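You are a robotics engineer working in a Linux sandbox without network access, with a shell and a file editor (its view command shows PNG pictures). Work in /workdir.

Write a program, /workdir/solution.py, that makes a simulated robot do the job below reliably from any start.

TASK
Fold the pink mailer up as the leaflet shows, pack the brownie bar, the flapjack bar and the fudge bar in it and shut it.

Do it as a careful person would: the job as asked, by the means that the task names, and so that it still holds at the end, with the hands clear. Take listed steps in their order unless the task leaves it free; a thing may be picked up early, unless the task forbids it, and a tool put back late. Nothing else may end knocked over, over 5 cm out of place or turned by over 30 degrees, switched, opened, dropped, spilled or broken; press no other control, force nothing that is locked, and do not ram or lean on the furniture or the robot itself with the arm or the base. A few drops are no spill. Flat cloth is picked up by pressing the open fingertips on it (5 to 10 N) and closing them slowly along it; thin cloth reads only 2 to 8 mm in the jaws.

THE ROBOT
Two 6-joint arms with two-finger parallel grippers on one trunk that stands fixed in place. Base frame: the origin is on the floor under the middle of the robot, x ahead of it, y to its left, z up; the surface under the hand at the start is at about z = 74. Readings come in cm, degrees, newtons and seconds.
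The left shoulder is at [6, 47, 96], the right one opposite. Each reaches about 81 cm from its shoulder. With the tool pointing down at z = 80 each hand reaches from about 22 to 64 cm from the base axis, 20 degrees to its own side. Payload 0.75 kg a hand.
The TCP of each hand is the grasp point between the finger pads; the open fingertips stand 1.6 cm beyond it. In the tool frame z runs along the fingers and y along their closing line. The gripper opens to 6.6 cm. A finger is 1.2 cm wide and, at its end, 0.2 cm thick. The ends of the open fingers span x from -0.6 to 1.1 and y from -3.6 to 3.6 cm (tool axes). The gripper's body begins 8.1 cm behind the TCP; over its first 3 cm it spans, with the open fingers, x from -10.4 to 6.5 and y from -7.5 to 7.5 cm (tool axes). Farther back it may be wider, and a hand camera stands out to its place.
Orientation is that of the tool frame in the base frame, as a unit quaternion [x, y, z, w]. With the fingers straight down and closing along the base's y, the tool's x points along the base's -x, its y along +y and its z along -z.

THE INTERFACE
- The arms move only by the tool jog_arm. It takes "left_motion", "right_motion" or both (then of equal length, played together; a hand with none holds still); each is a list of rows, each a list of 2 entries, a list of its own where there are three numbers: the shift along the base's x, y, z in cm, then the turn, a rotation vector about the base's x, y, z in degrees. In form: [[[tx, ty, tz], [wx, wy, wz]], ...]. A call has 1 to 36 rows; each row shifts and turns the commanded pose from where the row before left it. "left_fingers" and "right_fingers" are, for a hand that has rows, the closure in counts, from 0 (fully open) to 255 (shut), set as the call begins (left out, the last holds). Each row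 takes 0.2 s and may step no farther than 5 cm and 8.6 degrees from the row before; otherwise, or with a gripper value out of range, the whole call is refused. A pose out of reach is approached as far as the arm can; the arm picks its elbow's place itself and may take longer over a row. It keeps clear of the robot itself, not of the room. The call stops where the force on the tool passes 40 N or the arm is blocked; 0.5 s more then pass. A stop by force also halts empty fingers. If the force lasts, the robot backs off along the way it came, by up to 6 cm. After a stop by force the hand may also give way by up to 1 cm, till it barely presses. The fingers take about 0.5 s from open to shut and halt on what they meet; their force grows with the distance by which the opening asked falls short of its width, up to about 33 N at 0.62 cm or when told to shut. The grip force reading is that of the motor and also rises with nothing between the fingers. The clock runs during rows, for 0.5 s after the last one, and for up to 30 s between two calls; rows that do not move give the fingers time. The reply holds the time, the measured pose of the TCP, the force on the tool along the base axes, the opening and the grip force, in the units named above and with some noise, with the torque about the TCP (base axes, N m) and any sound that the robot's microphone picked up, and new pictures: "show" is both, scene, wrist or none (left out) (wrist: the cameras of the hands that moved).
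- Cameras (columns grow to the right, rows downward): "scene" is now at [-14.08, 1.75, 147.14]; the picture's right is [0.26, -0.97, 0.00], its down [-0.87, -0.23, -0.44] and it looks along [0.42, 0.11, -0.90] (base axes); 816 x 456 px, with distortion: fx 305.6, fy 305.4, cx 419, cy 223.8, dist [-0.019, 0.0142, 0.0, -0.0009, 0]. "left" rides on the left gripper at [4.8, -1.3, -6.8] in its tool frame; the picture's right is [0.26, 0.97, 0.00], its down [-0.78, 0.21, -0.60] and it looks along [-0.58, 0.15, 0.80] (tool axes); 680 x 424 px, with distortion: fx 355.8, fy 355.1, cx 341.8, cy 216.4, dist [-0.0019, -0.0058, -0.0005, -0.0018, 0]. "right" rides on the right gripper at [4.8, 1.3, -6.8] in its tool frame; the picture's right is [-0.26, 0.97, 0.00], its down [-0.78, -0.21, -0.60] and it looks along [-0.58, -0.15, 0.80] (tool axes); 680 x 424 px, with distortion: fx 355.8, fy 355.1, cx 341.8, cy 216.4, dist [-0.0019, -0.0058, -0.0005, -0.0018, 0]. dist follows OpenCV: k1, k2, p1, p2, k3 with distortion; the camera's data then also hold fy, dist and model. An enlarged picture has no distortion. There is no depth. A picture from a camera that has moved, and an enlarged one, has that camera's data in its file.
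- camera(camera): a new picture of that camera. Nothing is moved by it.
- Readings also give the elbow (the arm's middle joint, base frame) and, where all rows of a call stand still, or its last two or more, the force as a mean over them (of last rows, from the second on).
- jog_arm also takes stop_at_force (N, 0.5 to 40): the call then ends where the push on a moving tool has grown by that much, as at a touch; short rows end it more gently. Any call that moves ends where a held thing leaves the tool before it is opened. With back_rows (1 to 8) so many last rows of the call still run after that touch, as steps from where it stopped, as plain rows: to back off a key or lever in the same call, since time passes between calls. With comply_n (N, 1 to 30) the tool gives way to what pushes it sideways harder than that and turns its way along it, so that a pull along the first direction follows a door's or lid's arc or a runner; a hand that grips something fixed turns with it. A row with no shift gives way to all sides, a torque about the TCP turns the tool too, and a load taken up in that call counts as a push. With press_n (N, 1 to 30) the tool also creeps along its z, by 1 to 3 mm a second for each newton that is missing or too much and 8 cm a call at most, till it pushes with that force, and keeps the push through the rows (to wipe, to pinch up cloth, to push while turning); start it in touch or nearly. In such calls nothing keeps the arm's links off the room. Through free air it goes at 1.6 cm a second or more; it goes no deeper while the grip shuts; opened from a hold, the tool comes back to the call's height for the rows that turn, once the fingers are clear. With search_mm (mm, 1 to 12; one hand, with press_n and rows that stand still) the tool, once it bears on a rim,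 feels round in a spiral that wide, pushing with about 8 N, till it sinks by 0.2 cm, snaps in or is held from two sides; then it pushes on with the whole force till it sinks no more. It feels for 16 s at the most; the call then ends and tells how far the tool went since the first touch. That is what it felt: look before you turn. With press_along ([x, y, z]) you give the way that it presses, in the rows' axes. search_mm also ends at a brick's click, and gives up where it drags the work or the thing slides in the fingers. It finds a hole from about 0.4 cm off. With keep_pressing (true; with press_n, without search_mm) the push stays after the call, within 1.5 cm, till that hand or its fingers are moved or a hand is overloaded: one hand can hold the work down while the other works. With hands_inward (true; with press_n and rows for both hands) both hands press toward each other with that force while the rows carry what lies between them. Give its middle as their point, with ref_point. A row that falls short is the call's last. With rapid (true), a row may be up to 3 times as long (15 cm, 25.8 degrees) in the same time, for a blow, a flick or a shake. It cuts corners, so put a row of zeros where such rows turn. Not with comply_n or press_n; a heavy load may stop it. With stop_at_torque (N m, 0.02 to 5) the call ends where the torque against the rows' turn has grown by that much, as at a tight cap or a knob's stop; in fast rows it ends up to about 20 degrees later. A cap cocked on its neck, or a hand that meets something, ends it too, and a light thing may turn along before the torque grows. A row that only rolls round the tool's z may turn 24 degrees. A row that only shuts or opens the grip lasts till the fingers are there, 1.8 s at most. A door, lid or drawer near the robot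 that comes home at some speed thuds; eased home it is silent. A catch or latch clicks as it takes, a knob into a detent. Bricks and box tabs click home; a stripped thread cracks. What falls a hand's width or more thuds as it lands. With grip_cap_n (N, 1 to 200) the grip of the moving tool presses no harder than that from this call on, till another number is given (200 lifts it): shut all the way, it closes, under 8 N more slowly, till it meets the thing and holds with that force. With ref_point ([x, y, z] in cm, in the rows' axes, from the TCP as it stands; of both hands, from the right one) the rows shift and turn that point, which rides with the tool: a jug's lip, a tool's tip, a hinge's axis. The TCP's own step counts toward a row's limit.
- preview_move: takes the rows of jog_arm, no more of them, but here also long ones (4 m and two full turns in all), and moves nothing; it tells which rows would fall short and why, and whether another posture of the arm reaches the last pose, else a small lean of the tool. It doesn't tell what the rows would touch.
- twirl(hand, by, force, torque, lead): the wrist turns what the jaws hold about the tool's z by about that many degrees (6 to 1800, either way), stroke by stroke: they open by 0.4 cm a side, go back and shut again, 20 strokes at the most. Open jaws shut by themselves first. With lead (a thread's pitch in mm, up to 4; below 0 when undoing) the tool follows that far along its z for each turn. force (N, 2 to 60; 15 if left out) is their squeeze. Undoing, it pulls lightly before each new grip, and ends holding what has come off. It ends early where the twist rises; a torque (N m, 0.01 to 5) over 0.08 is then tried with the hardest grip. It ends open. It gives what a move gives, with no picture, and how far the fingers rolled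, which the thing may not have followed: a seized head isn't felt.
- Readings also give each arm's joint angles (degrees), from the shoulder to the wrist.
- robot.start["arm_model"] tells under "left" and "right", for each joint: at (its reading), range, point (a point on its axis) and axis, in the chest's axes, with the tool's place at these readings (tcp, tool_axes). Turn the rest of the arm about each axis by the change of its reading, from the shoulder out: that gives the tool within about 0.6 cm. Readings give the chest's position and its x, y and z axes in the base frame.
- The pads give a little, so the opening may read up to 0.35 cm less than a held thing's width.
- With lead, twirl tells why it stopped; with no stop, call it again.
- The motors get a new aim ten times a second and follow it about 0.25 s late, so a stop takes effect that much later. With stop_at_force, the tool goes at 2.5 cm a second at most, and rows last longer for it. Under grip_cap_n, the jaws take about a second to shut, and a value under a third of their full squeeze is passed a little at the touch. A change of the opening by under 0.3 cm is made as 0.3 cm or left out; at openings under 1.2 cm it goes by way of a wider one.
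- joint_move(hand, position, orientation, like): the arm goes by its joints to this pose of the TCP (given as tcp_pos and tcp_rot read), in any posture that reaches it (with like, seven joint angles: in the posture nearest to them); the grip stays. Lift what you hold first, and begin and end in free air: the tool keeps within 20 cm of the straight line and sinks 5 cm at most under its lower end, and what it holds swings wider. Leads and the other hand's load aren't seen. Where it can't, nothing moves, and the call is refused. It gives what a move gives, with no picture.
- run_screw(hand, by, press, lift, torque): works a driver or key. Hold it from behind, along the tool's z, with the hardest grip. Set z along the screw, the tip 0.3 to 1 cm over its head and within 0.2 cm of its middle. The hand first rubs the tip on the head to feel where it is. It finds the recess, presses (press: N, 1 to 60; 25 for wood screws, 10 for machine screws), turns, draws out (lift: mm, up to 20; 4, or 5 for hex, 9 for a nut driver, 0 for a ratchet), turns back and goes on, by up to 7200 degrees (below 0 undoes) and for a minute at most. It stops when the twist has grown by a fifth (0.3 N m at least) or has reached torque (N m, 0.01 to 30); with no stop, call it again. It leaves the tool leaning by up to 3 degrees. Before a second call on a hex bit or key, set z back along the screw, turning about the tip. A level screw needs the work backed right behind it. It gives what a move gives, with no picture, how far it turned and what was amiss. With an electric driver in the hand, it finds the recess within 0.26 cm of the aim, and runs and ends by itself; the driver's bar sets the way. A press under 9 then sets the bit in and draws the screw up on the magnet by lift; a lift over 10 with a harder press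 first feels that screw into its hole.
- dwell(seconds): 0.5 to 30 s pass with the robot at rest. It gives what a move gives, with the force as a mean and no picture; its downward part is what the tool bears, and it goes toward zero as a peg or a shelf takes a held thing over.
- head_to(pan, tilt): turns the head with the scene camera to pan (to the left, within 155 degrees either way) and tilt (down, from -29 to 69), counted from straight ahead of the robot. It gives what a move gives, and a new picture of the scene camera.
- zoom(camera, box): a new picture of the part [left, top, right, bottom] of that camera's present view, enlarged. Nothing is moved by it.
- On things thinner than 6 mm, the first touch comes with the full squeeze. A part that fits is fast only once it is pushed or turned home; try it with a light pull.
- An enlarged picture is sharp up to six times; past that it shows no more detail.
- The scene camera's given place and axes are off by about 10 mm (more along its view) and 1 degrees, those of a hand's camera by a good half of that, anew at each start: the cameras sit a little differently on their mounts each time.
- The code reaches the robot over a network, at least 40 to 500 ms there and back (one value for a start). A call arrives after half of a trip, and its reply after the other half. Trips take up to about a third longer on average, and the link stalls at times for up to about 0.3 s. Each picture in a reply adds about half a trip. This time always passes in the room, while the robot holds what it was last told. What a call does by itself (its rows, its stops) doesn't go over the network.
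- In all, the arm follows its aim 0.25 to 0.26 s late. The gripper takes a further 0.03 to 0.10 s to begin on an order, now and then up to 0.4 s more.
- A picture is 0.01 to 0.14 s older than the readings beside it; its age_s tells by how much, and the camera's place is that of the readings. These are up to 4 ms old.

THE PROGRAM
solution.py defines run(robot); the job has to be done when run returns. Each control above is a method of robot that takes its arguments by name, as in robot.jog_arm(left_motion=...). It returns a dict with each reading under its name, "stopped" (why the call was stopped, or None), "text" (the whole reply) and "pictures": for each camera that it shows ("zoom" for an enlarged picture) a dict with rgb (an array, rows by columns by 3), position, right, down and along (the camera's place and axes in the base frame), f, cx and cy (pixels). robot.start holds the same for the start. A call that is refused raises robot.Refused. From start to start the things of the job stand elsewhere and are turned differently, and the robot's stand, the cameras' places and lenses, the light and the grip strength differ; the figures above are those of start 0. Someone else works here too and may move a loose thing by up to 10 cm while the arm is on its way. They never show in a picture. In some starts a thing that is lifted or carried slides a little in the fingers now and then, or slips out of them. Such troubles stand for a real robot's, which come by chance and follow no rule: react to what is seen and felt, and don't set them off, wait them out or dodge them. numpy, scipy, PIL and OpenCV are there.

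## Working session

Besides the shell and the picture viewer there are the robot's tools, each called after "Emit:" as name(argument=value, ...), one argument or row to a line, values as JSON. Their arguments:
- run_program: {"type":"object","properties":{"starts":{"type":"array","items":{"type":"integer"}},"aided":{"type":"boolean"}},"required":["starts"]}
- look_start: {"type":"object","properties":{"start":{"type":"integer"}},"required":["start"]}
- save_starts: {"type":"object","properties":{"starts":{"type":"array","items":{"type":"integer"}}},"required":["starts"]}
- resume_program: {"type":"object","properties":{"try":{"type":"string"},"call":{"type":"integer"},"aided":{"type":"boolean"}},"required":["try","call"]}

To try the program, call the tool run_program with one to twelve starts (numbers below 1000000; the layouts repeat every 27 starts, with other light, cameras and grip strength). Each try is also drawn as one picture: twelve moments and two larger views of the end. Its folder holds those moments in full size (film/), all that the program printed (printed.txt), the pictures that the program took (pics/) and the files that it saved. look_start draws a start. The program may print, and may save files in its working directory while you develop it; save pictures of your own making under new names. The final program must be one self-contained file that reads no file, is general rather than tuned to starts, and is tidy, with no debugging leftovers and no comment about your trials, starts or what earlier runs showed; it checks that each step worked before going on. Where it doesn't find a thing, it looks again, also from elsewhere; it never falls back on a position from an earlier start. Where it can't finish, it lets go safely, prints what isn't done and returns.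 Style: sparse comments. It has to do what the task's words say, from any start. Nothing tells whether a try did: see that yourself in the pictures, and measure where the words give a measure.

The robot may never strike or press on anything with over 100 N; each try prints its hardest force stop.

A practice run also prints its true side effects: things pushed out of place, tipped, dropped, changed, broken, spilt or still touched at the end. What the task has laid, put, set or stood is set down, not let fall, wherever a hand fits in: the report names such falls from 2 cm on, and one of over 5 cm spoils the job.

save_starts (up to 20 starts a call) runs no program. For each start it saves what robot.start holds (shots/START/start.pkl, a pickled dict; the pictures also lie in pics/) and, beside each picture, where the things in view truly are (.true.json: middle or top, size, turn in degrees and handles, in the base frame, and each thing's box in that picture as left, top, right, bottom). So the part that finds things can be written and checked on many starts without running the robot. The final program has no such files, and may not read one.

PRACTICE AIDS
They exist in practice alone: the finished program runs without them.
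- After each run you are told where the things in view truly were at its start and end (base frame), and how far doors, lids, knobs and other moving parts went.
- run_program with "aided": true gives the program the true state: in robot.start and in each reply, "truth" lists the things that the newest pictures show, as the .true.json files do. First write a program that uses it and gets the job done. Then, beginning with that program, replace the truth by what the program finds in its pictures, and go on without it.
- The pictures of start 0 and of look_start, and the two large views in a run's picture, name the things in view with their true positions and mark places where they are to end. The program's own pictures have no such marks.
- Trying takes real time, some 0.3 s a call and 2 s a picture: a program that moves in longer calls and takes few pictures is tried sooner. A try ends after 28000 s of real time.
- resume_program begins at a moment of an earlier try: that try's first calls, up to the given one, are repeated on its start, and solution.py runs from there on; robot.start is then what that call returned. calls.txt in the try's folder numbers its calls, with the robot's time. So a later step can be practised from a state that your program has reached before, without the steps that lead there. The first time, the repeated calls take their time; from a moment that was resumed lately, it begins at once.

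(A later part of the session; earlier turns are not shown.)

```bash
cd /workdir; cat dev/p4_survey.py dev/p5_fold.py
```

```text
# ---------------------------------------------------------------- finding things

FIRST_VIEWS = ((3, 14, 18, 0, 10, -25), (4, 14, 11, 8, 20, 10), (8, 16, 9, 0, 5, 60))
CLOSE_VIEWS = ((6, 12, 8, -15, 0, -60), (8, 26, 8, 20, 50, -110), (16, 13, 8, 15, 0, -90), (7, 22, 8, -10, 55, 30),
               (14, 12, 8, 10, 0, 75), (23, 18, 8, -25, 55, 135))
SCENE_SPREAD = vec(1, 1, 1.5, 1, 1, 1)
DRIFT_SPREAD = vec(0.06, 0.06, 0.06, 0.15, 0.15, 0.15)


def leaning(x, y, roll=0):
    """Tool axes with the wrist leaning by x away from the robot and by y to the left."""
    return rx(-y) @ ry(x) @ rz(roll) @ DOWN


class Bench(Rig):
    """The robot and what it knows of the table."""

    def __init__(self, robot):
        super().__init__(robot)
        self.mailer = Mailer(32, 0, 0)
        self.scene, self.scene_error = None, np.zeros(6)
        self.views, self.lays = [], []

    def find_mounts(self, pictures):
        for arm in self.arms.values():
            picture, (p, R) = Picture(pictures[arm.hand]), arm.tcp
            arm.mount = fit_mount(picture, picture.lens.placed((picture.lens.position - p) @ R, R.T @ picture.lens.axes))[0]

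    def overview(self):
        """A picture of the whole table with the arms out of the way."""
        for arm in self.arms.values():
            self.park(arm)
        picture = Picture(self.call('head_to', pan=0, tilt=48)['pictures']['scene'])
        self.scene = picture.lens
        picture.lens = picture.lens.nudged(self.scene_error)
        return picture

    def close_view(self, points, margin=14):
        """An enlarged picture of these points, with the arms out of the way."""
        for arm in self.arms.values():
            self.park(arm)
        pixels, size = self.scene.nudged(self.scene_error).project(points), vec(816, 456)
        half = size * np.clip(((np.ptp(pixels, axis=0) / 2 + margin) / size).max(), 0.1, 0.5)
        middle = np.clip((pixels.min(0) + pixels.max(0)) / 2, half, size - half)
        picture = Picture(self.call('zoom', camera='scene', box=np.r_[middle - half, middle + half].round().tolist())['pictures']['zoom'])
        picture.lens = picture.lens.nudged(self.scene_error)
        return picture

    def mailer_view(self):
        return self.close_view(np.concatenate(list(self.mailer.outlines().values())))

    def find_mailer(self):
        picture = self.overview()
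        score, found = search_mailer(picture, picture.lens, self.mailer, range(-180, 180, 5))
        if score < 0.4:
            raise Trouble('the mailer is not to be seen')
        self.mailer = place_mailer(picture, found, (3, 1.8, 0.8))[0]

    def align_scene(self):
        """Brings the scene camera into line with the hands, by the flat blank that both have seen."""
        self.scene_error = np.zeros(6)
        picture = self.mailer_view()
        self.scene_error, counts = fit_rims([picture], lambda x: [(picture.lens.nudged(x), self.mailer)], self.scene_error,
                                            lambda x: x / SCENE_SPREAD, (4, 2.5, 1.4, 0.7, 0.35, 0.2))
        print('   scene', self.scene_error, counts)

    def survey(self, spans=(), guesses=()):
        """Finds the mailer's place, and its folds within the spans given, from the head's camera."""
        for attempt in range(3):
            if attempt == 2:
                self.find_mailer()
            picture = self.mailer_view()
            mailer = place_mailer(picture, self.mailer, (3, 1.5, 0.7))[0]
            likeness = Likeness(picture, 4)
            mailer = max([mailer] + [mailer.changed(folds=guess) for guess in guesses], key=likeness)
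            self.mailer, (good, bad) = place_mailer(picture, match_folds(picture, mailer, dict(spans)), (0.5, 0.25))
            report(self, picture, spans, good, bad)
            if good > 50 and bad < 0.25 * good:
                return picture
        raise Trouble('the mailer does not look as it should')

    def calibrate(self, views, reaches):
        """Finds the arms' errors and the flat blank's exact place from all the hands' pictures of it."""
        arms = list(self.arms.values())
        self.lays.append(self.mailer)
        for n in range(len(views)):
            paths = {}
            for k, arm in enumerate(arms):
                x, y, z, pitch, lean, roll = views[n - k]
                at = vec(max(self.mailer.x + x, 33), np.clip(self.mailer.y, -5, 5) + arm.side * y, TABLE + z)
                paths[arm] = [Pose(at + vec(0, arm.side * k, 2 * k), leaning(pitch, arm.side * lean, arm.side * roll)) for k in (1.5, 0)]
                self.go(arm, paths[arm])
            reply = self.move(paths, rest=1, free=True, show='wrist')
            self.views += [(k, len(self.lays) - 1, arm.joints, Picture(reply['pictures'][arm.hand])) for k, arm in enumerate(arms)]

        def model(x):
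            lays = [lay.changed(x[24 + 3 * n:]) for n, lay in enumerate(self.lays)]
            return [(arms[k].lens_at(joints, x[12 * k:12 * k + 12]), lays[n]) for k, n, joints, _ in self.views]

        spread = np.r_[ARM_SPREAD, ARM_SPREAD, [2.5, 2.5, 3] * len(self.lays)]
        x = np.r_[arms[0].calibrated, arms[1].calibrated, [0, 0, 0] * len(self.lays)]
        x, counts = fit_rims([view[3] for view in self.views], model, x, lambda x: x / spread, reaches)
        self.lays = [lay.changed(x[24 + 3 * n:]) for n, lay in enumerate(self.lays)]
        self.mailer = self.lays[-1]
        for k, arm in enumerate(arms):
            arm.errors = arm.calibrated = x[12 * k:12 * k + 12]
        print(x, counts, vec(self.mailer.x, self.mailer.y, self.mailer.yaw))

    def look(self, reply, moved=0.3, folds=()):
        """Corrects the mailer's place and the folds named by the hands' pictures."""
        arms = [arm for arm in self.arms.values() if arm.hand in reply['pictures'] and arm.width > 5]
        pictures = [Picture(reply['pictures'][arm.hand]) for arm in arms]
        n = 6 * len(arms)

        def mailer(x):
            return self.mailer.changed(x[n:n + 3], {name: self.mailer.folds[name] + a for name, a in zip(folds, x[n + 3:])})

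        def errors(x, k):
            return arms[k].calibrated + np.r_[np.zeros(6), x[6 * k:6 * k + 6]]

        def model(x):
            folded = mailer(x)
            return [(arm.lens_at(arm.joints, errors(x, k)), folded) for k, arm in enumerate(arms)]

        spread = np.r_[np.tile(DRIFT_SPREAD, len(arms)), moved, moved, 3 * moved, [15] * len(folds)]
        x, counts = fit_rims(pictures, model, np.zeros(len(spread)), lambda x: x / spread, (2.5, 1.4, 0.7, 0.35, 0.15))
        for arm, picture, (lens, m) in zip(arms, pictures, model(x)):
            draw(picture, lens, m, 'fit_' + arm.hand)
        for k, arm in enumerate(arms):
            arm.errors = errors(x, k)
        self.mailer = mailer(x)
        print('   look', x[n:n + 3], 'arm', x[:3], counts, {k: round(self.mailer.folds[k], 1) for k in folds}, vec(self.mailer.x, self.mailer.y, self.mailer.yaw))
        return counts


# ---------------------------------------------------------------- handling card

EX, EY, UP = np.eye(3)
FINGER = 0.16
PRY_TRIES = ((-1.3, 0.3), (-1.6, 0.25), (-1.0, 0.35), (-2.0, 0.3), (-1.3, 0.15), (-0.6, 0.4), (-1.5, 0.5), (-2.4, 0.3))
DRAG_SPOTS = ((0, 20), (4, 20), (4, 13), (0, 13), (4, 7), (9, 13), (9, 7), (15, 7), (19, 12), (22, 7))


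def swung(start, toward, angle):
    """The direction start, turned by this angle toward a direction square to it."""
    return start * cosd(angle) + toward * sind(angle)


class Folder(Bench):

    def at(self, point, axes, push=(0, 0, 0), mailer=None):
        mailer = mailer or self.mailer
        return Pose(mailer.to_base(point), mailer.axes @ axes, mailer.axes @ vec(*push))

    def finger_at(self, point, axes, which, width=OPEN, push=(0, 0, 0)):
        """The pose that brings the end of the finger on the side which to this point."""
        return self.at(point - axes[:, 1] * np.sign(axes[:, 1] @ which) * (width + FINGER) / 2, axes, push)

    def on_panel(self, name, point, axes, folds=None):
        """A pose that is given in the flat blank, carried along with a panel."""
        R, t = self.mailer.changed(folds=folds).frames()[name]
        return Pose(t + R @ vec(*point), R @ axes)

    def fold(self, angles):
        self.mailer = self.mailer.changed(folds=angles)

    def where(self, arm):
        return self.mailer.from_base(arm.pose.at)

    def backed_off(self, pose, by):
        """Poses that lead back along the fingers, and then away from the standing lid or the robot's plate."""
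        back = pose.shifted(-by * pose.axes[:, 2])
        x, y, z = self.mailer.from_base(back.at)
        away = vec(-3, 0, 1) * (self.mailer.folds['back'] > 60 and x > -4 and z > 4) + vec(2, 0, 6) * (back.at[0] < 30 and z < 12)
        return [back, back.shifted(away)]

    def approach(self, paths, widths, off=5.0, show='wrist'):
        """Brings each hand along its fingers to where its path begins, and takes pictures there."""
        leads = {arm: self.backed_off(path[0], off)[::-1] + path[:1] for arm, path in paths.items()}
        for arm, path in paths.items():
            self.go(arm, leads[arm] + path[1:])
        return self.move({arm: lead[1:] for arm, lead in leads.items()}, widths=widths, rest=1, free=True, show=show, grip_cap_n=200)

    def withdraw(self, *arms, by=6.0, **options):
        return self.move({arm: [arm.goal.shifted(np.zeros(3)), *self.backed_off(arm.goal, by)] for arm in arms}, **options)

    def hovering(self, spots):
        return {arm: [self.at((*point, 2.5), axes)] for arm, (point, axes) in spots.items()}

    def press(self, spots, force=12):
        """Presses each hand's shut fingers on its spot, given as a point and tool axes."""
        self.move({arm: [self.at((*point, 0.6), axes), self.at((*point, 0.1), axes), self.at((*point, 0.1), axes, -force * UP)]
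                   for arm, (point, axes) in spots.items()}, step=0.5)

    def let_go(self, *arms, by=7.0):
        """Takes pressing fingers straight up off the card, then away."""
        lifted = {arm: arm.goal.shifted(1.5 * UP) for arm in arms}
        self.move({arm: [arm.goal.shifted(np.zeros(3)), pose, pose, *self.backed_off(pose, by)] for arm, pose in lifted.items()})

    def drag(self, target, spots):
        """Slides the mailer over the table under both hands' fingertips."""
        def poses(share, z, force=0):
            there = self.mailer.changed(share * self.mailer.way_to(target))
            return {arm: self.at((*point, z), axes, -force * UP, there) for arm, (point, axes) in spots.items()}

        def paths(*stages):
            return {arm: [stage[arm] for stage in stages] for arm in spots}

        self.approach(paths(poses(0, 2.5), poses(0, 0), poses(1, 0)), dict.fromkeys(spots, 0), show=None)
        self.press(spots, 10)
        self.move(paths(*[poses(share, 0.1, 10) for share in np.linspace(0.2, 1, 5)]), step=1.2, rest=1)
        self.mailer = self.mailer.changed(self.mailer.way_to(target))
        self.let_go(*spots)

    def flat_spots(self, target):
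        """The two spots on the flat blank that lie farthest apart and stay in reach while it is dragged."""
        left, right = self.arms.values()

        def fit(pair):
            poses = [[self.at((*point, 0), DOWN, mailer=mailer) for point in pair] for mailer in (self.mailer, target)]
            return min(min(a.at[0] - 26.5, b.at[0] - 26.5, a.at[1] - b.at[1] - 18, 57 - left.stretch(a), 57 - right.stretch(b), 0)
                       for a, b in poses) * 10 + np.linalg.norm(np.subtract(*pair))

        pair = max(itertools.product(DRAG_SPOTS, [(x, -y) for x, y in DRAG_SPOTS]), key=fit)
        return {left: (pair[0], DOWN), right: (pair[1], DOWN)}

    def pry(self, arm, name, edge, out, axes, angle, enough):
        """Raises a flat panel a little: the jaws span it, close on its edge and roll about the inner finger."""
        def pose(a, width=OPEN, z=0.0, force=0):
            roll = turn(np.cross(out, UP) * a)
            return self.at(vec(*edge, z) - (OPEN - gap) * out + roll @ out * width / 2, roll @ axes, -force * UP)

        tilt, gap = PRY_TRIES[0]
        self.look(self.approach({arm: [pose(tilt, z=6), pose(angle)]}, {arm: OPEN}, 3), 1.0, [name])
        holds = 0
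        for tilt, gap in PRY_TRIES:
            if self.mailer.folds[name] >= enough or holds >= 3:
                return
            self.look(self.move({arm: [pose(tilt, z=1.8)]}, step=1.5, rest=1, free=True, show='wrist'))
            self.move({arm: [pose(tilt, z=0.8)]}, step=0.5, rest=1, free=True)
            self.move({arm: [pose(tilt), pose(tilt, force=20)]}, step=0.4)
            self.move({arm: [pose(tilt, force=20)]}, widths={arm: OPEN - gap - 0.8}, grip_cap_n=8, rest=2)
            span = arm.width
            angles = np.r_[np.arange(tilt, 3, 0.7), 4, 6, np.linspace(10, angle, 4)]
            self.move({arm: [pose(a, span, force=np.interp(a, (8, 20), (20, 12))) for a in angles]}, step=2)
            holds += arm.squeeze > 3 and arm.width > 5.9
            reply = self.move({arm: [pose(angles[-1], span), pose(angles[-1], span, 1.5), pose(tilt, z=7), pose(tilt, z=6)]},
                              widths={arm: OPEN}, grip_cap_n=200, rest=1, show='wrist')
            self.look(reply, 1.0, [name])
        if self.mailer.folds[name] < enough:
            raise Trouble(f'the {name} would not come off the table')

    def hem(self, arm, name, along, stages, holds, seconds=0):
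        """Sweeps a flap round its crease with one finger and squeezes it flat, from where it springs back to square.

        A stage gives the finger's place beyond the crease, above it and along it, the hand's slant and its opening.
        """
        parent, pivot, axis, _ = PANELS[name]
        out = np.cross(UP, vec(*axis, 0))
        upright = self.mailer.folds[parent] if parent == 'lid' else 88

        def pose(beyond, above, place, slant, width):
            axes = tool_axes(-swung(out, along, slant), UP)
            axes = axes @ rz(180 * (axes[:, 0] @ along > 0))
            lean = np.interp(above * (beyond > 0) + 4 * (beyond <= 0), (0, 4), (self.mailer.folds[parent], upright))
            finger = self.on_panel(parent, vec(*pivot, 0) + place * along + beyond * out + above * UP, axes, {parent: lean}).at
            square = self.mailer.changed(folds={parent: upright}).frames()[parent][0]
            return Pose(finger - square[:, 2] * (width + FINGER) / 2, square @ axes)

        def sweep():
            return [pose(*stage) for stage in stages]

        stages = [(stages[0][0], stages[0][1] + 4.6 * sind(min(self.mailer.folds[name], 0)), *stages[0][2:]), *stages[1:]]
        self.approach({arm: [sweep()[0].shifted(-4 * sweep()[0].axes[:, 2])] + sweep()} | self.hovering(holds),
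                      {arm: stages[0][-1]} | dict.fromkeys(holds, 0), 4, None)
        if holds:
            self.press(holds, 15)
        for width, group in itertools.groupby(stages, lambda stage: stage[-1]):
            self.move({arm: [pose(*stage) for stage in group]}, widths={arm: width}, step=1.0, rest=1, free=width == stages[0][-1])
            if width < 1 and seconds:
                self.call('dwell', seconds=seconds)
        self.fold({name: 92})
        self.withdraw(arm, by=12, step=1.5)
        if holds:
            self.let_go(*holds)
```

```bash
cd /workdir; cat dev/p6_walls.py; cat /tmp/e_full.py; cat /tmp/e2.py
```

```text
# ---------------------------------------------------------------- the front and back walls

def carried(pose, before, after, name):
    """Where a pose gets to that rides on a panel while the mailer changes."""
    (R0, t0), (R1, t1) = before.frames()[name], after.frames()[name]
    return Pose(t1 + R1 @ R0.T @ (pose.at - t0), R1 @ R0.T @ pose.axes)


EAR_SWEEP = {
    'back': ((3.6, -1.8, 7.8, 42, 4.6), (4, 0, 7.6, 41, 4.6), (3.7, 1.7, 7.5, 38, 4.6), (3, 3, 7.7, 34, 4.6), (1.8, 3.8, 8.5, 30, 4.6),
             (0, 3.9, 9.6, 25, 4.6), (0, 3.8, 9.6, 25, 3.8), (-1.8, 3.5, 10.6, 21, 3.8), (-1.8, 0.25, 10.6, 21, 0.3),
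             (-1.8, 6.0, 11, 21, OPEN), (-1.8, 7.0, 11.2, 21, OPEN), (-1.8, 6.0, 11.2, 21, OPEN)),
    'front': ((3.6, -2.0, 7.8, 42, 4.6), (4, 0, 7.6, 42, 4.6), (3.7, 1.7, 7.5, 42, 4.6), (3, 3, 7.5, 42, 4.6), (1.8, 3.8, 7.6, 42, 4.6),
              (0, 3.9, 8.0, 42, 4.6), (0, 3.8, 8.0, 42, 3.8), (-2.0, 3.5, 8.6, 42, 3.8), (-2.0, 0.25, 8.6, 42, 0.3),
              (-2.0, 5.4, 10.5, 42, OPEN), (-2.0, 7.9, 11.3, 42, OPEN), (-2.0, 6.0, 11.3, 42, OPEN)),
}
# The outer finger's way at a side wall: Y, Z, the hand's lean and its opening.
SIDE_SCOOP = ((24.8, 2.5, 50), (23.5, 0.2, 50), (21.8, 0.2, 50), (21.2, 2.9, 52), (19.6, 5.6, 54), (16.5, 7.7, 55), (13.2, 8.3, 55),
              (10.9, 8.25, 55), (9.55, 7.95, 52))
SIDE_RAISE = ((17.5, 3.2, 64), (13, 3.3, 64), (9.55, 4.3, 60))
SIDE_CREASE = ((9.7, 7.2, 54), (9.25, 7.75, 50), (8.75, 7.4, 48), (8.4, 6.9, 46), (8.4, 6.4, 46))
SIDE_CLOSE = ((9.6, 4.2, 42, 4.6), (9.7, 4.0, 24, 4.6), (9.7, 3.5, 14, 3.8), (9.7, 2.8, 5, 2.6), (9.75, 2.2, 0, 1.6), (9.8, 1.8, 0, 0.9))


class Walls(Folder):

    def behind_back(self, angle, u, y, slant, tilt, width):
        """The left hand's lower finger behind the back wall, u from its crease, coming in from the side."""
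        back = swung(EX, UP, angle - 90)
        point = vec(6.1, y, CARD / 2) + u * swung(EX, UP, angle) + 0.08 * back
        return self.finger_at(point, ry(-angle) @ rz(-slant) @ leaning(0, 90 + tilt), back, width)

    def raise_back(self, target):
        left, right = self.arms.values()
        self.pry(left, 'left wing', (18.6, 14.35), EY, DOWN, 28, 5)
        hold = (0, -3), leaning(0, -35)

        def scoop():
            return [self.finger_at(vec(18.6, y, z), leaning(0, 55), EY) for y, z in ((16.5, 2.5), (15.2, 0.25), (13.3, 0.25), (11, 0.35))]

        def lift():
            return [self.behind_back(*stage, OPEN) for stage in ((3, 11.5, 10, 0, -33), (12, 9, 9.3, 5, -28), (20, 7.5, 8.6, 14, -22),
                                                                 (30, 5.8, 8.4, 26, -14))]

        closing = ((38, 5.0, 8.6, 30, -7, 4.4), (45, 4.9, 8.9, 30, -2, 2.2), (50, 4.9, 9.4, 30, 0, 1.0), (54, 4.9, 10.2, 30, 0, 0))

        def swing(grip, start, angles):
            # The pinched ear is tilted back so that the hand's body stays off the table.
            stages = [start.changed(start.way_to(target) * ramp(max(angles[:k + 1]), 58, 100),
                                    {'back': angle, 'left back ear': -28 * ramp(angle, 122, 148)}) for k, angle in enumerate(angles)]
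            return [carried(grip, start, stage, 'left back ear').shifted(0.15 * UP) for stage in stages]

        there, home = list(np.linspace(54, 151, 17)), list(np.linspace(145, 88, 10))
        plan = scoop() + lift() + swing(self.behind_back(*closing[-1]), self.mailer.changed(folds={'back': 54}), there)
        reply = self.approach({left: plan, right: [self.at((*hold[0], 2.5), hold[1])]}, {left: OPEN, right: 0})
        self.look(reply, 0.6, ['left wing'])
        self.press({right: hold}, 20)
        self.move({left: scoop()[1:] + lift()[:2]}, step=0.8, free=True)
        self.move({left: lift()[2:]}, step=1.0, free=True)
        for stage in closing:
            self.fold({'back': stage[0]})
            self.move({left: [self.behind_back(*stage)]}, step=1.0, widths={left: stage[-1]}, rest=1, free=stage[-1] > 0)
        poses = swing(left.pose, self.mailer, there + home)
        self.let_go(right)
        self.park(right)
        self.move({left: poses[:len(there)]}, step=1.2, free=True, rest=1)
        self.mailer = self.mailer.changed(self.mailer.way_to(target), {'back': 151})
        self.call('dwell', seconds=30)
        self.move({left: poses[len(there):]}, step=1.2, free=True)
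        self.fold({'back': 90, 'right back ear': -10, 'left wing': 2})
        self.move({left: [left.goal]}, widths={left: 3})
        self.withdraw(left, by=9)

    def raise_front(self, most=164):
        left, right = self.arms.values()
        self.pry(left, 'front', (-12.4, 4), -EX, leaning(0, 0, -90), 26, 5)
        holds = {right: ((2.6, -8.3), leaning(-5, -45))}

        def pose(angle, radius=5.0):
            point = vec(-6.1, 3, CARD / 2) + radius * swung(-EX, UP, angle) + 0.1 * swung(-EX, UP, angle - 90)
            return self.finger_at(point, leaning(-np.interp(angle, (20, 70), (25, 42)), 0, -90), -EX)

        def path():
            return [pose(18, 7.3), pose(2, 7), pose(2.3, 5.9), pose(12, 5.3)] + [pose(a) for a in np.linspace(25, most, 12)]

        self.look(self.approach({left: path()} | self.hovering(holds), {left: OPEN, right: 0}), 0.6, ['front', 'back'])
        self.press(holds, 20)
        self.move({left: path()[1:6]}, step=0.8)
        self.move({left: path()[6:]}, step=1.2, rest=1, free=True)
        self.fold({'front': 152})
        self.call('dwell', seconds=25)
        self.move({left: path()[:9:-1] + [pose(86, 6), pose(86, 10)]}, step=1.5)
        self.fold({'front': 94, 'left front ear': -30, 'right front ear': -30})
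        self.withdraw(left)
        self.let_go(right)

    def outer_spots(self, *arms):
        return {arm: ((0, 14 * arm.side), leaning(0, 30 * arm.side)) for arm in arms}

    def turn_ear(self, arm, holder, end):
        holds = self.outer_spots(holder)
        self.hem(arm, f'{arm.hand} {end} ear', EX if end == 'back' else -EX, EAR_SWEEP[end], holds)

    def square_wall(self, arm, end):
        """Turns the front or back wall upright by its ear."""
        path = [self.at((1.4 if end == 'back' else -1.6, 9.35 * arm.side, z), leaning(-33, 0)) for z in (7.5, 3.4)]
        self.approach({arm: path}, {arm: 3.5}, show=None)
        self.move({arm: path[1:]}, step=1.5, free=True)
        self.move({arm: path[1:]}, widths={arm: 0}, grip_cap_n=12, rest=7)
        upright = carried(arm.pose, self.mailer, self.mailer.changed(folds={end: 94}), f'{arm.hand} {end} ear')
        self.move({arm: [upright.shifted(np.zeros(3), -3 * UP)]}, step=0.5, rest=2)
        self.move({arm: [upright]}, widths={arm: 2.5}, grip_cap_n=200, rest=2)
        self.fold({end: 90})
        self.withdraw(arm, by=8)

    def roll_side(self, arm, holder):
        """Raises an outer wall, creases its top, and rolls the inner wall down between the jaws."""
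        s, outer, top, inner = arm.side, arm.hand + ' outer', arm.hand + ' top', arm.hand + ' inner'
        flat = self.mailer.folds[outer] < 20
        if flat:
            self.pry(arm, inner, (-1.5, 22.6 * s), s * EY, leaning(0, 0, 180), 29, 7.5)
        holds = {holder: ((-1.2, -5.0 * s), leaning(-8, -10 * s, -90 * s))}

        def pose(y, z, lean, width=OPEN, push=0):
            x, back = np.interp(lean, (15, 42), (-1.8, -3.3)), np.interp(lean, (15, 42), (-18, -8))
            return self.finger_at(vec(x, y * s, z), leaning(back, lean * s), s * EY, width, -push * UP)

        def poses(stages, *grip):
            return [pose(*stage, *grip) for stage in stages]

        rise, width = (SIDE_SCOOP, OPEN) if flat else (SIDE_RAISE, 4.6)
        retreat = ((8.6, 8, 46), (11, 11, 52), (18, 12, 58))
        plan = poses(rise + SIDE_CREASE + retreat, width) + poses(SIDE_RAISE, 4.6) + poses(SIDE_CLOSE)
        self.look(self.approach({arm: plan} | self.hovering(holds), {arm: width, holder: 0}, 6), 0.6, [inner] * flat)
        self.press(holds, 20)
        self.move({arm: poses(rise, width)}, step=0.9, free=True)
        self.fold({outer: 90, top: 20, inner: 20})
        self.move({arm: poses(SIDE_CREASE[flat:], width) + poses(SIDE_CREASE[-1:], width, 7)}, step=0.4)
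        self.fold({outer: 45, top: 50, inner: 12})
        self.move({arm: poses(retreat, width)}, step=1.5, free=True)
        self.move({arm: poses(SIDE_RAISE, 4.6)}, widths={arm: 4.6}, step=1.2, free=True)
        self.fold({outer: 90})
        self.clicks = 0
        for width, stages in itertools.groupby(SIDE_CLOSE, lambda stage: stage[3]):
            if width == SIDE_CLOSE[-1][3]:
                self.let_go(holder, by=9)
                self.park(holder)
            self.move({arm: poses(stages)}, widths={arm: width}, step=0.8)
            self.fold({top: 90, inner: 90})
            snap(self, (0, 6 * s, 4))
        self.move({arm: [pose(9.75, 1.8, 0, 0.6)]}, widths={arm: 0}, rest=5, grip_cap_n=20)
        snap(self, (0, 6 * s, 4))
        for force in (10, 17, 24):
            if self.clicks < 2:
                self.move({arm: [pose(9.75, 1.2, 0, 0.6, force)]}, step=0.2)
        self.move({arm: [pose(10.25, 1.8, 0, 1.6)]}, widths={arm: 1.6}, grip_cap_n=200)
        self.move({arm: [pose(12, 3, 0)]}, widths={arm: OPEN})
        self.withdraw(arm, by=9)
def tries(f,n=3):
    for k in range(n):
        try: return f()
        except Trouble as t: print('   Trouble',t)
    raise Trouble('gave up')
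def steps(g):
    L,R=g.arms.values(); g.clicks=0
    sp={'back':(40,110),'front':(0,120)}
    for k in range(2):
        g.roll_side(R,L); print('   survey clicks',g.clicks)
        g.survey(sp|{'right outer':(0,95),'right top':(0,100),'right inner':(0,120)},[{'right outer':42,'right top':40,'right inner':45},{'right top':90,'right inner':90}])
        if g.clicks: break
    else: return
    checkpoint(g,'h')
    for name in BARS:
        tries(lambda:g.pack_bar(name,g.spot_bar(name)))
    g.survey(sp|{'lid':(0,30)})
    checkpoint(g,'i')
    g.fold_tuck(L); g.survey({'lid':(0,60),'tuck':(0,130)})
    checkpoint(g,'j')
    g.turn_wing(L,0); g.survey({'lid':(0,60),'tuck':(0,130),'left wing':(0,130)})
    g.turn_wing(R,8); g.survey({'lid':(0,60),'tuck':(0,130),'right wing':(0,130)})
    checkpoint(g,'k')
    g.shut_lid(L); g.survey({'lid':(0,95),'tuck':(0,130)})
    checkpoint(g,'l')
def run(robot):
    g=restore(robot,'../054_start26/ck_g.pkl'); g.__class__=Closer
    steps(g)
def run(robot):
    g=restore(robot,'../054_start26/ck_g.pkl'); g.__class__=Closer; g.clicks=0
    L,R=g.arms.values(); s=-1; arm=R
    g.mailer=Mailer(40.97,0.59,-1.27,g.mailer.folds)
    for a in (L,R): a.read(robot.start); a.settle()
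    snap(g,(0,-8,5),50)
    def pose(y, z, lean, width=OPEN, push=0):
        x, back = np.interp(lean, (15, 42), (-1.8, -3.3)), np.interp(lean, (15, 42), (-18, -8))
        return g.finger_at(vec(x, y * s, z), leaning(back, lean * s), s * EY, width, -push * UP)
    g.call('camera',camera='right')
    g.regain({R:pose(*SIDE_SCOOP[-1])})
    for st in SIDE_CREASE[1:]:
        g.move({R:[pose(*st)]},step=0.4); snap(g,(0,-8,5),50)
```

```bash
cd /workdir; cat dev/p7_bars.py dev/p8_lid.py; cat dev/debug.py; cat /tmp/d.py; cat dev/dry.sh dev/ls.sh dev/ed.py
```

```text
# ---------------------------------------------------------------- the bars

GRIP_HEIGHT = 0.6
# Corners of the gripper's body, from the fingertips, in the tool's axes.
HULL = np.array([(x, s * y, z) for s in (1, -1) for x, y, z in ((2, 7.5, -8.9), (-2.5, 7.5, -8.9), (6.5, 2.9, -9.1), (-10.4, 2.1, -10.6),
                                                                 (-10.4, 2.1, -15))])
# Each bar's Y in the box, and the hand's lean that keeps its fingers off the side wall.
SLOTS = {'brownie': (4.85, -12), 'fudge': (-5.35, 12), 'flapjack': (-0.5, 0)}


def on_table(bar):
    return Pose(vec(bar[0], bar[1], TABLE), rz(bar[2]))


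def gripping(bar, pitch, lean=0):
    """The hand's pose on a bar, whose own pose is that of the middle of its underside."""
    return Pose(bar.at + GRIP_HEIGHT * bar.axes[:, 2], bar.axes @ leaning(pitch, lean, 180))


def awkwardness(arm, pose, reach):
    """How far a pose overstretches the arm or brings the hand's body near the table, the robot's plate or the leaflet."""
    x, _, z = (pose.at + HULL @ pose.axes.T).T
    excess = vec(arm.stretch(pose) - reach, TABLE + 3 - z.min(), np.minimum(19.5 - x, 86 - z).max(), (x.max() - 55) / 10)
    return 3 * excess.clip(0).sum()


class Packer(Walls):

    def sight(self, arm, reply):
        picture = Picture(reply['pictures'][arm.hand])
        picture.lens = arm.lens_at(arm.joints)
        return picture

    def spot_bar(self, name):
        """Looks for a bar with the head's camera, and then with each hand's."""
        bar = find_bar(self.overview(), name)
        for arm, (x, y, roll) in itertools.product(self.arms.values(), ((30, 6, 180), (32, 30, 0), (40, 36, 150), (34, 44, 90))):
            if bar is None:
                path = [Pose(vec(x, y * arm.side, TABLE + z), leaning(0, 0, roll * arm.side)) for z in (25, 24)]
                self.go(arm, path)
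                bar = find_bar(self.sight(arm, self.move({arm: path}, widths={arm: OPEN}, show='wrist')), name)
                self.park(arm)
        if bar is None:
            raise Trouble(f'the {name} bar is not to be seen')
        return bar

    def plan_grip(self, arm, bar, way, pitches):
        """The handiest turn, pitch and lean of the hand for taking a bar along this way, and the hand's path."""
        def path(flip, pitch, lean):
            grip = gripping(on_table(bar + vec(0, 0, flip)), pitch, lean)
            return [grip.shifted(7 * UP + 2 * grip.axes[:, 0]), grip, grip.shifted(3 * UP)] + [gripping(pose, pitch) for pose in way]

        def cost(choice):
            hover, grip, *_, last = path(*choice)
            return (awkwardness(arm, hover, 58) + awkwardness(arm, grip, 56.5) + awkwardness(arm, last, 58)
                    + 0.02 * abs(choice[1] + 12) + 0.15 * abs(choice[2]))

        for choice in sorted(itertools.product((0, 180), pitches, (0, 8, -8, 15, -15)), key=cost)[:40]:
            if max(map(arm.stretch, path(*choice))) < REACH - 0.5 and arm.posture_for(path(*choice))[0] > 4:
                return choice, path(*choice)
        raise Trouble('a bar lies out of reach')

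    def lift_bar(self, name, bar, way, pitches):
        """Takes a bar up and carries it to the last but one pose of its way. Returns the arm and the hand's pitch."""
        arm = self.arms['left' if bar[1] > 0 else 'right']
        (flip, pitch, lean), path = self.plan_grip(arm, bar, way, pitches)
        reply = self.approach({arm: path}, {arm: OPEN}, 3)
        for height in (2.2, 0):
            seen = find_bar(self.sight(arm, reply), name)
            if seen is None or np.hypot(*(seen - bar)[:2]) > 1 + 1.5 * height or abs(wrap(seen[2] - bar[2], 180)) > 15:
                self.withdraw(arm)
                raise Trouble(f'the {name} bar has moved')
            print('   bar', name, seen, seen - bar, round(find_bar.score, 2), flip, pitch, lean)
            bar = vec(seen[0], seen[1], bar[2] + wrap(seen[2] - bar[2], 180))
            grip = gripping(on_table(bar + vec(0, 0, flip)), pitch, lean)
            reply = self.move({arm: [grip.shifted(height * UP)]}, step=1.2, rest=1, free=height > 0, show='wrist' if height else None)
        self.move({arm: [grip]}, widths={arm: 0}, grip_cap_n=4.5, rest=7)
        self.move({arm: [grip.shifted(3 * UP)]}, step=1.0, holding=True)
        if abs(arm.width - BARS[name][1] + 0.1) > 0.5:
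            raise Trouble(f'the {name} bar is not in the hand')
        return arm, pitch

    def lay_bar(self, arm, name, path):
        """Leads a bar down this path, lets go and leaves."""
        self.move({arm: path[:-1] + [path[-1].shifted(0.8 * UP)]}, step=1.2, holding=True, rest=1)
        self.move({arm: [path[-1].shifted(np.zeros(3), -UP)]}, step=0.3, rest=1)
        self.move({arm: path[-1:]}, widths={arm: BARS[name][1] + 0.6}, grip_cap_n=200, rest=2)
        self.move({arm: [path[-1].shifted(UP), path[-1].shifted(-9 * path[-1].axes[:, 2])]}, step=1.5)

    def shift_bar(self, name, bar, spot):
        way = [on_table(spot).shifted(3 * UP), on_table(spot)]
        arm, pitch = self.lift_bar(name, bar, way, range(-40, 41, 4))
        self.move({arm: [gripping(way[0], pitch)]}, step=2, holding=True)
        self.lay_bar(arm, name, [gripping(way[1], pitch)])

    def slide_in_hand(self, picture, name, bar):
        """How far a held bar is from its expected pose: along itself, upward and in pitch."""
        def frame(x):
            return bar.axes @ ry(x[2]), bar.at + bar.axes @ (vec(x[0], 0, x[1] + GRIP_HEIGHT) + ry(x[2]) @ vec(0, 0, BARS[name][2] - GRIP_HEIGHT))

        x = fit_label(picture, name, frame, vec(1, 0.5, 10))
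        print('   in hand', x)
        return x

    def pack_bar(self, name, bar):
        y, lean = SLOTS[name]
        side = np.sign(bar[1])

        def slot(x, z):
            return self.at((x, y, CARD + BARS[name][1] / 2 * sind(abs(lean)) + z), rx(-lean))

        beside = self.at((-2, 22 * side, 0), rz(-25 * side))
        way = [beside.shifted(3 * UP), beside.shifted(8.5 * UP), slot(-0.3, 8.2), slot(0, 0.8)]
        arm, pitch = self.lift_bar(name, bar, way, (-12, -16))
        reply = self.move({arm: [gripping(pose, pitch) for pose in way[:3]]}, step=2, holding=True, rest=1, show='wrist')
        held = arm.pose.axes @ leaning(pitch, 0, 180).T
        along, down, droop = self.slide_in_hand(self.sight(arm, reply), name, Pose(arm.pose.at - GRIP_HEIGHT * held[:, 2], held))
        if abs(along) > 1.2 or abs(droop) > 8:
            self.lay_bar(arm, name, [gripping(pose, pitch) for pose in (way[1], beside)])
            raise Trouble(f'the {name} bar slid in the fingers')
        self.lay_bar(arm, name, [gripping(slot(x - along, z), pitch) for x, z in ((0, 7), (0, 3), (0.3, 0))])
        self.withdraw(arm, by=3)


# ---------------------------------------------------------------- the lid

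WING_SWEEP = ((3.6, -1.8, 17, 25, 4.6), (4, 0, 17, 25, 4.6), (3.7, 1.7, 17, 25, 4.6), (3, 3, 17, 25, 4.6), (1.8, 3.8, 17.2, 25, 4.6),
              (0, 3.9, 17.5, 25, 4.6), (0, 3.8, 17.5, 25, 3.8), (-1.8, 3.5, 18, 25, 3.8), (-1.8, 0.25, 18, 25, 0.3),
              (-1.8, 6.2, 18, 25, OPEN), (-1.8, 6.2, 18, 25, OPEN))


class Closer(Packer):

    def fold_tuck(self, arm, most=135):
        axes = tool_axes(-swung(arm.side * EY, EX, 25), UP)
        axes = axes @ rz(180 * (axes[:, 0] @ EX < 0))

        def pose(angle):
            return self.on_panel('tuck', (28, 6.9 * arm.side, 0), axes, {'tuck': angle})

        start, rest = self.mailer.folds['tuck'], 0.55 * (most - 8)
        there = [pose(angle) for angle in np.linspace(start, most, 10)]
        self.approach({arm: [there[0].shifted(-4 * there[0].axes[:, 2])] + there}, {arm: 4}, 3, None)
        self.move({arm: there[:1]}, step=1.2, free=True)
        self.move({arm: there[:1]}, widths={arm: 0}, rest=3)
        self.move({arm: there[1:]}, step=1.5)
        snap(self, (3, 0, 12))
        self.move({arm: [pose(angle) for angle in np.linspace(most, rest, 6)]}, step=1.5)
        self.fold({'tuck': rest})
        self.move({arm: [pose(rest)]}, widths={arm: 2.5}, rest=1)
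        self.withdraw(arm, by=9, step=1.5)

    def turn_wing(self, arm, seconds):
        self.hem(arm, arm.hand + ' wing', EX, WING_SWEEP, {}, seconds)

    def shut_lid(self, arm):
        """Takes the lid's corner between the jaws, which bend the tuck in while they bring the lid down."""
        def ends(lid, tuck):
            folds = {'lid': lid, 'tuck': tuck}
            return [self.on_panel(name, (x, 3 * arm.side, -0.3), DOWN, folds).at for name, x in (('lid', 21), ('tuck', 27.8))]

        def pose(lid, tuck, width=None, turned=0, force=0):
            on_lid, on_tuck = ends(lid, tuck)
            side = self.mailer.axes[:, 1]
            across = turn(side * turned) @ unit(on_tuck - on_lid)
            axes = tool_axes(-swung(np.cross(side, across), side * arm.side, np.interp(lid, (0, 50), (60, 20))), across)
            axes = axes @ rz(180 * (axes[:, 0] @ side * arm.side < 0))
            return Pose(on_lid + across * (width or np.linalg.norm(on_tuck - on_lid)) / 2, axes, -force * UP)

        def span(tuck):
            return np.linalg.norm(np.subtract(*ends(0, tuck)))

        start, rest = self.mailer.folds['lid'], self.mailer.folds['tuck']
        down = [pose(lid, rest, OPEN) for lid in np.linspace(start, 46, 7)]
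        tucking = [pose(lid, 112) for lid in np.linspace(46, 69, 5)]
        home = [pose(lid, 112, OPEN, turned) for lid, turned in ((69, 0), (72, 10), (78, 22), (85, 33), (90, 40))]
        self.approach({arm: [down[0].shifted(-5 * down[0].axes[:, 2])] + down + tucking + home}, {arm: OPEN}, 6, None)
        self.move({arm: down}, step=1.0, free=True)
        self.fold({'lid': 46})
        snap(self, (0, 0, 8))
        for tuck in np.linspace(rest, 112, 4)[1:]:
            self.move({arm: [pose(46, tuck)]}, widths={arm: span(tuck)}, step=1.0)
        self.fold({'tuck': 112})
        snap(self, (0, 0, 8))
        self.move({arm: tucking}, step=0.7, free=True)
        self.fold({'lid': 69})
        snap(self, (0, 0, 8))
        for width in (5.4, OPEN):
            self.move({arm: [pose(69, 112, width)]}, widths={arm: width}, step=1.0)
        snap(self, (0, 0, 8))
        self.fold({'lid': 90, 'tuck': 90})
        self.move({arm: home + [pose(90, 112, OPEN, 40, 4)]}, step=0.7, rest=1)
        snap(self, (0, 0, 8))
        self.let_go(arm)


# ======================= debugging =======================
import builtins, pickle, os, time
np.set_printoptions(precision=2, suppress=True, linewidth=200)
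_log = None
def print(*a):
    global _log
    if _log is None: _log = open('log.txt', 'w')
    builtins.print(*a, file=_log, flush=True)
SHORT={'front wall':'F','back wall':'B','lid':'Lid','tuck flap':'T','left front ear':'lfe','right front ear':'rfe','left back ear':'lbe','right back ear':'rbe','left outer wall':'lo','left wall top':'lt','left inner wall':'li','right outer wall':'ro','right wall top':'rt','right inner wall':'ri','left lid wing':'lw','right lid wing':'rw'}
LONG={'front wall':'front','back wall':'back','lid':'lid','tuck flap':'tuck'}
for _s in SIDE:
    LONG.update({f'{_s} front ear':f'{_s} front ear',f'{_s} back ear':f'{_s} back ear',f'{_s} outer wall':f'{_s} outer',f'{_s} wall top':f'{_s} top',f'{_s} inner wall':f'{_s} inner',f'{_s} lid wing':f'{_s} wing'})
DBG=dict(n=0,truth={},time=0,pic=0,quiet=False)
def truth_line(T):
    m=T.get('pink mailer')
    return (f"[{m['centre']} {wrap(m['yaw']+90):.0f} t{m['tilt']}] " if m else '')+' '.join(f"{v}={T['pink mailer '+k]['now']:.{int(abs(T['pink mailer '+k]['now'])<10)}f}" for k,v in SHORT.items() if 'pink mailer '+k in T and abs(T['pink mailer '+k]['now'])>=0.3)
def true_mailer():
    T=DBG['truth']; m=T['pink mailer']
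    return Mailer(*m['centre'][:2],wrap(m['yaw']+90),{v:T['pink mailer '+k]['now'] for k,v in LONG.items() if 'pink mailer '+k in T})
_call=Rig.call
def _dbg_call(self,name,**k):
    r=_call(self,name,**k); DBG['n']+=1; DBG['time']=r.get('time',DBG['time'])
    s=f"#{DBG['n']} t{DBG['time']:.0f} {name[:4]}"
    M=getattr(self,'mailer',None)
    for h,a in self.arms.items():
        if h+'_motion' in k or k.get('hand')==h:
            p=a.pose.at; e=p-a.goal.at
            if M: p=M.from_base(p); e=e@M.axes
            s+=f" | {h[0]} {p} e{e} F{(a.force@M.axes if M else a.force).round(0)} w{a.width:.2f}/{a.squeeze:.0f}"
    if r.get('stopped'): s+=' STOP '+r['stopped'][:90]
    for key in r:
        if 'out of reach' in key: s+=' !!'+key[:30]+str(r[key])[:80]
        if 'sound' in key or 'heard' in key: s+=f' {key}:{r[key]}'
    import re
    for m in re.findall(r'[^\n]*(?:lick|thud|crack|sound)[^\n]*',r.get('text','')): s+=' HEARD '+m[:100]
    if r.get('pictures') and r.get('truth'):
        T={t['name']:t for t in r['truth']}; DBG['truth'].update(T); s+='\n      ## '+truth_line(T)
    if r.get('stopped') or not DBG['quiet'] and name!='joint_move': print(s)
    return r
Rig.call=_dbg_call
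def checkpoint(rig,name):
    robot=rig.robot; rig.robot=None
    pickle.dump((rig,dict(DBG)),open(f'ck_{name}.pkl','wb')); rig.robot=robot
    print(f'=== checkpoint {name} at call',DBG['n'])
def restore(robot,path):
    rig,d=pickle.load(open(path,'rb')); DBG.update(d); rig.robot=robot
    for a in rig.arms.values(): a.__dict__.setdefault('push',np.zeros(3))
    return rig
import sys as _sys, types as _types
_m=_sys.modules['sol_dbg']=_types.ModuleType('sol_dbg')
for _k,_v in list(globals().items()):
    if isinstance(_v,type) and _v.__module__==__name__: _v.__module__='sol_dbg'; setattr(_m,_k,_v)
def draw(picture,lens,mailer,name):
    im=np.ascontiguousarray(picture.rgb).copy()
    for o in mailer.outlines().values():
        for a,b in zip(o,np.roll(o,-1,0)):
            P=a+(b-a)*np.linspace(0,1,12)[:,None]; P=P[lens.depth(P)>2]
            if len(P)>1: cv2.polylines(im,[np.round(lens.project(P)*8).astype(np.int32)],False,(0,255,0),1,cv2.LINE_AA,3)
    cv2.imwrite(f"{DBG['n']:03d}_{name}.png",im[...,::-1])
def snap(rig,centre=(0,0,3),w=70,name='z'):
    """scene zoom round a point of the mailer frame"""
    if 'scene' not in DBG: DBG['scene']=Lens.of(rig.call('camera',camera='scene')['pictures']['scene'])
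    c=DBG['scene'].project(rig.mailer.to_base(centre))[0]
    return rig.call('zoom',camera='scene',box=[int(c[0]-w),int(c[1]-w*.62),int(c[0]+w),int(c[1]+w*.62)])

# ---- clearance warnings for every motion, by the believed mailer
def _loft(secs,d):
    P=[]
    for a,b in zip(secs,secs[1:]):
        a,b=np.array(a,float),np.array(b,float)
        for t in np.linspace(0,1,int(abs(a[0]-b[0])/d)+2):
            z,x0,x1,y0,y1=a+(b-a)*t
            xs=np.linspace(x0,x1,int(abs(x1-x0)/d)+2); ys=np.linspace(y0,y1,int(abs(y1-y0)/d)+2)
            P+=[(x,y,z) for x in xs for y in (y0,y1)]+[(x,y,z) for y in ys for x in (x0,x1)]
    return np.array(P)
_F=_loft([(1.6,-.25,.75,0,.16),(-4,-2.2,2.45,.48,2.5),(-5.2,-2.7,2.8,.58,2.55),(-7.3,-2.5,2.5,.65,2.6)],1.0)
_B={'rail':_loft([(-7.3,-2.5,2,-7.5,7.5),(-10,-2.5,2,-7.5,7.5)],1.4),'d405':_loft([(-9,-10.4,-6,-2.1,2.1),(-13.5,-10.4,-2.5,-2.1,2.1)],1.4),
 'cam':_loft([(-7.5,3.5,6.5,-2.9,2.9),(-9.7,2,6.5,-2.9,2.9)],1.4),'body':_loft([(-10,-3,3,-3.5,3.5),(-23,-3,3,-3.5,3.5)],1.8)}
def _cloud(arm,q,w,fingers):
    p,R=arm.pose_at(q); parts=dict(_B)
    if fingers: parts['fing']=np.r_[_F+[0,w/2,0],_F*[1,-1,1]-[0,w/2,0]]
    C={k:(v-TIP)@R.T+p for k,v in parts.items()}
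    pts=forward(arm.hand,q+arm.errors[:6])[2]; d=unit(pts[4]-pts[2]); a=unit(np.cross(d,UP)); b=np.cross(d,a)
    C['fore']=np.array([pts[2]+d*t+3*(a*cosd(k)+b*sind(k)) for t in range(0,31,3) for k in range(0,360,45)])
    return C
def _pd(P,R,t,outline):
    q=(P-t)@R; q=q[np.abs(q[:,2])<2]
    if not len(q): return 9
    a=np.array(outline,float); b=np.roll(a,-1,0); ab=b-a
    u=np.clip(((q[:,None,:2]-a)*ab).sum(2)/(ab*ab).sum(1),0,1)
    d=np.linalg.norm(q[:,None,:2]-(a+u[...,None]*ab),axis=2).min(1)
    cr=((a[:,1]>q[:,None,1])!=(b[:,1]>q[:,None,1]))&(q[:,None,0]<ab[:,0]*(q[:,None,1]-a[:,1])/(ab[:,1]+1e-12)+a[:,0])
    d[cr.sum(1)%2==1]=0
    return np.hypot(d,q[:,2]).min()
def check_motion(rig,arm,Q,fingers,lim=1.0):
    from scipy.spatial import cKDTree
    other=[a for a in rig.arms.values() if a is not arm][0]
    tree=cKDTree(np.concatenate(list(_cloud(other,other.wanted,other.width,True).values())))
    fr={n:f for n,f in rig.mailer.frames().items() if f[0][2,2]<0.9999}; out={}
    for q in Q:
        for k,P in _cloud(arm,q,arm.width,fingers).items():
            d={'table':P[:,2].min()-TABLE,'plate':np.hypot(np.maximum(P[:,0]-17.3,0),np.maximum(P[:,2]-83.3,0)).min()-1,'other':tree.query(P,distance_upper_bound=4)[0].min()-1.5}
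            d.update({n:_pd(P,*f,PANELS[n][3]) for n,f in fr.items()})
            for n,v in d.items(): out[k,n]=min(out.get((k,n),9),v)
    s=' '.join(f"{a}/{b.replace('right ','r.').replace('left ','l.')}={v:.1f}" for (a,b),v in sorted(out.items(),key=lambda kv:kv[1]) if v<lim)
    Q=np.array(Q)
    if np.abs(Q[:,[3,5]]).max()>171 or Q[:,4].max()>123 or Q[:,4].min()<-102: s+=f' LIMIT {Q[:,3:].min(0).round()} {Q[:,3:].max(0).round()}'
    if Q[:,1].max()>66: s+=f' Q2={Q[:,1].max():.0f}'
    if not fingers and np.abs(Q[:,4]).min()<12: s+=' SINGULAR'
    import inspect
    if s: print('   near',arm.hand[0],'jump' if fingers else 'rows','<'.join(f.function for f in inspect.stack(0)[2:5] if f.function not in('run','steps','<module>')),f"B{rig.mailer.folds['back']:.0f}",s[:110])
_jump=Rig.jump
def _dbg_jump(self,arm,joints):
    if DBG.get('check'): check_motion(self,arm,[arm.wanted+(joints-arm.wanted)*t for t in np.linspace(0,1,int(np.abs(joints-arm.wanted).max()/3)+2)],True)
    _jump(self,arm,joints)
Rig.jump=_dbg_jump
_row=Arm.row
def _dbg_row(self,pose):
    r=_row(self,pose); self.__dict__.setdefault('trace',[]).append(self.wanted); return r
Arm.row=_dbg_row
_move=Rig.move
def _dbg_move(self,paths,*a,**k):
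    for arm in paths: arm.trace=[]
    r=_move(self,paths,*a,**k)
    if DBG.get('check'):
        for arm in paths: check_motion(self,arm,arm.trace[::2]+arm.trace[-1:],False,DBG.get("lim",0.6))
    return r
Rig.move=_dbg_move
class Dry:
    Refused=KeyError
    """a robot that does just what it is told, for checking paths offline"""
    def __init__(s,rig): s.rig=rig; s.w={h:6.6 for h in SIDE}; s.q={h:a.wanted for h,a in rig.arms.items()}
    def reply(s):
        r=dict(stopped=None,pictures={},text='')
        for h,q in s.q.items():
            p,R=forward(h,q)[:2]
            r.update({h+'_tcp_pos':p,h+'_tcp_rot':Rotation.from_matrix(R).as_quat(),h+'_joint angles':np.insert(q,2,0),h+'_grip_width':s.w[h],h+'_grip_force':5,h+'_contact_force':[0,0,0],h+'_torque':[0,0,0]})
        return r
    def joint_move(s,hand,like,**k): s.q[hand]=np.delete(like,2); return s.reply()
    def jog_arm(s,**k):
        for h,a in s.rig.arms.items():
            if h+'_motion' in k: s.q[h]=a.wanted
            if h+'_fingers' in k: s.w[h]=6.6*(1-k[h+'_fingers']/255)
        return s.reply()
    def __getattr__(s,n): return lambda **k: s.reply()
def dry(cls,mailer):
    global print,snap
    print=builtins.print; snap=lambda *a,**k:None
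    class S: start=pickle.load(open('/workdir/shots/26/start.pkl','rb'))
    g=cls(S); g.mailer=mailer; DBG.update(check=True,quiet=True)
    for a in g.arms.values(): a.wanted=np.r_[PARK,0,80,0]; a.learn_lag=lambda:None
    g.robot=Dry(g); g.survey=lambda *a,**k:[g.park(x) for x in g.arms.values()]; g.look=lambda r,m=0,folds=():g.fold({n:g.mailer.folds[n]+4*(g.mailer.folds[n]<8) for n in folds})
    return g

def survey(g,offset=(-0.6,-0.3,0.1)):
    """debug stand-in for the estimator: takes the truth, and saves the picture with it"""
    for a in g.arms.values(): g.park(a)
    if isinstance(g.robot,Dry): return
    g.call('camera',camera='scene')
    r=snap(g,(2,0,8),125); m=true_mailer()
    pickle.dump((r['pictures']['zoom'],(m.x,m.y,m.yaw,m.folds),(g.mailer.x,g.mailer.y,g.mailer.yaw,g.mailer.folds)),open(f"sv_{DBG['n']:03d}.pkl",'wb'))
    g.mailer=m.changed(offset)

def report(g,picture,spans,good,bad):
    m=g.mailer; t=true_mailer() if 'pink mailer' in DBG['truth'] else m; sh={v:SHORT[k] for k,v in LONG.items()}
    print('   survey',vec(m.x,m.y,m.yaw),'off',t.way_to(m),(int(good),int(bad)),' '.join(f"{sh[k]}:{m.folds[k]:.0f}" for k in spans))
    pickle.dump((picture.rgb,vars(picture.lens),(t.x,t.y,t.yaw,t.folds),(m.x,m.y,m.yaw,m.folds)),open(f"sw_{DBG['n']:03d}.pkl",'wb'))
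F={'back':87,'front':88}
for h in SIDE: F|={h+' back ear':91,h+' front ear':91}
F|={'left outer':90,'left top':90,'left inner':90}
g=dry(Closer,Mailer(40.75,0.85,-0.7,F)); DBG['lim']=0.7
B={'brownie':vec(32.6,32.6,144),'flapjack':vec(30.5,-34.2,31),'fudge':vec(51.3,-31.8,109)}
g.spot_bar=lambda n:(g.survey(),B[n])[1]; g.sight=lambda a,r:None; find_bar=lambda p,n:B[n]; find_bar.score=1; g.slide_in_hand=lambda *a:np.zeros(3)
_j=g.robot.jog_arm
def j(**k):
    if k.get('grip_cap_n')==4.5:
        for h in SIDE:
            if h+'_fingers' in k: k[h+'_fingers']=closure(4.1 if h=='left' else 3.65)
    return _j(**k)
g.robot.jog_arm=j
steps(g)
#!/bin/bash
# dev/dry.sh 'python code using dry(...)': runs solution.py's classes offline
cd /workdir; dev/build.sh /tmp/e.py; (cat solution.py; echo; echo "checkpoint=lambda g,n:builtins.print('==',n)"; echo "$1") > /tmp/dry_run.py; cd /tmp; python3 /tmp/dry_run.py
#!/bin/bash
/workdir/dev/lg.sh ${1:-60} "$2" '##|STOP|!!|===|near|look|survey|scene|sound|heard|HEARD|Trouble'
def sub(p,*pairs):
    p='/workdir/dev/'+p if '/' not in p else p
    s=open(p).read()
    for a,b in zip(pairs[::2],pairs[1::2]):
        assert s.count(a)==1,(p,a,s.count(a))
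        s=s.replace(a,b)
    open(p,'w').write(s)
```

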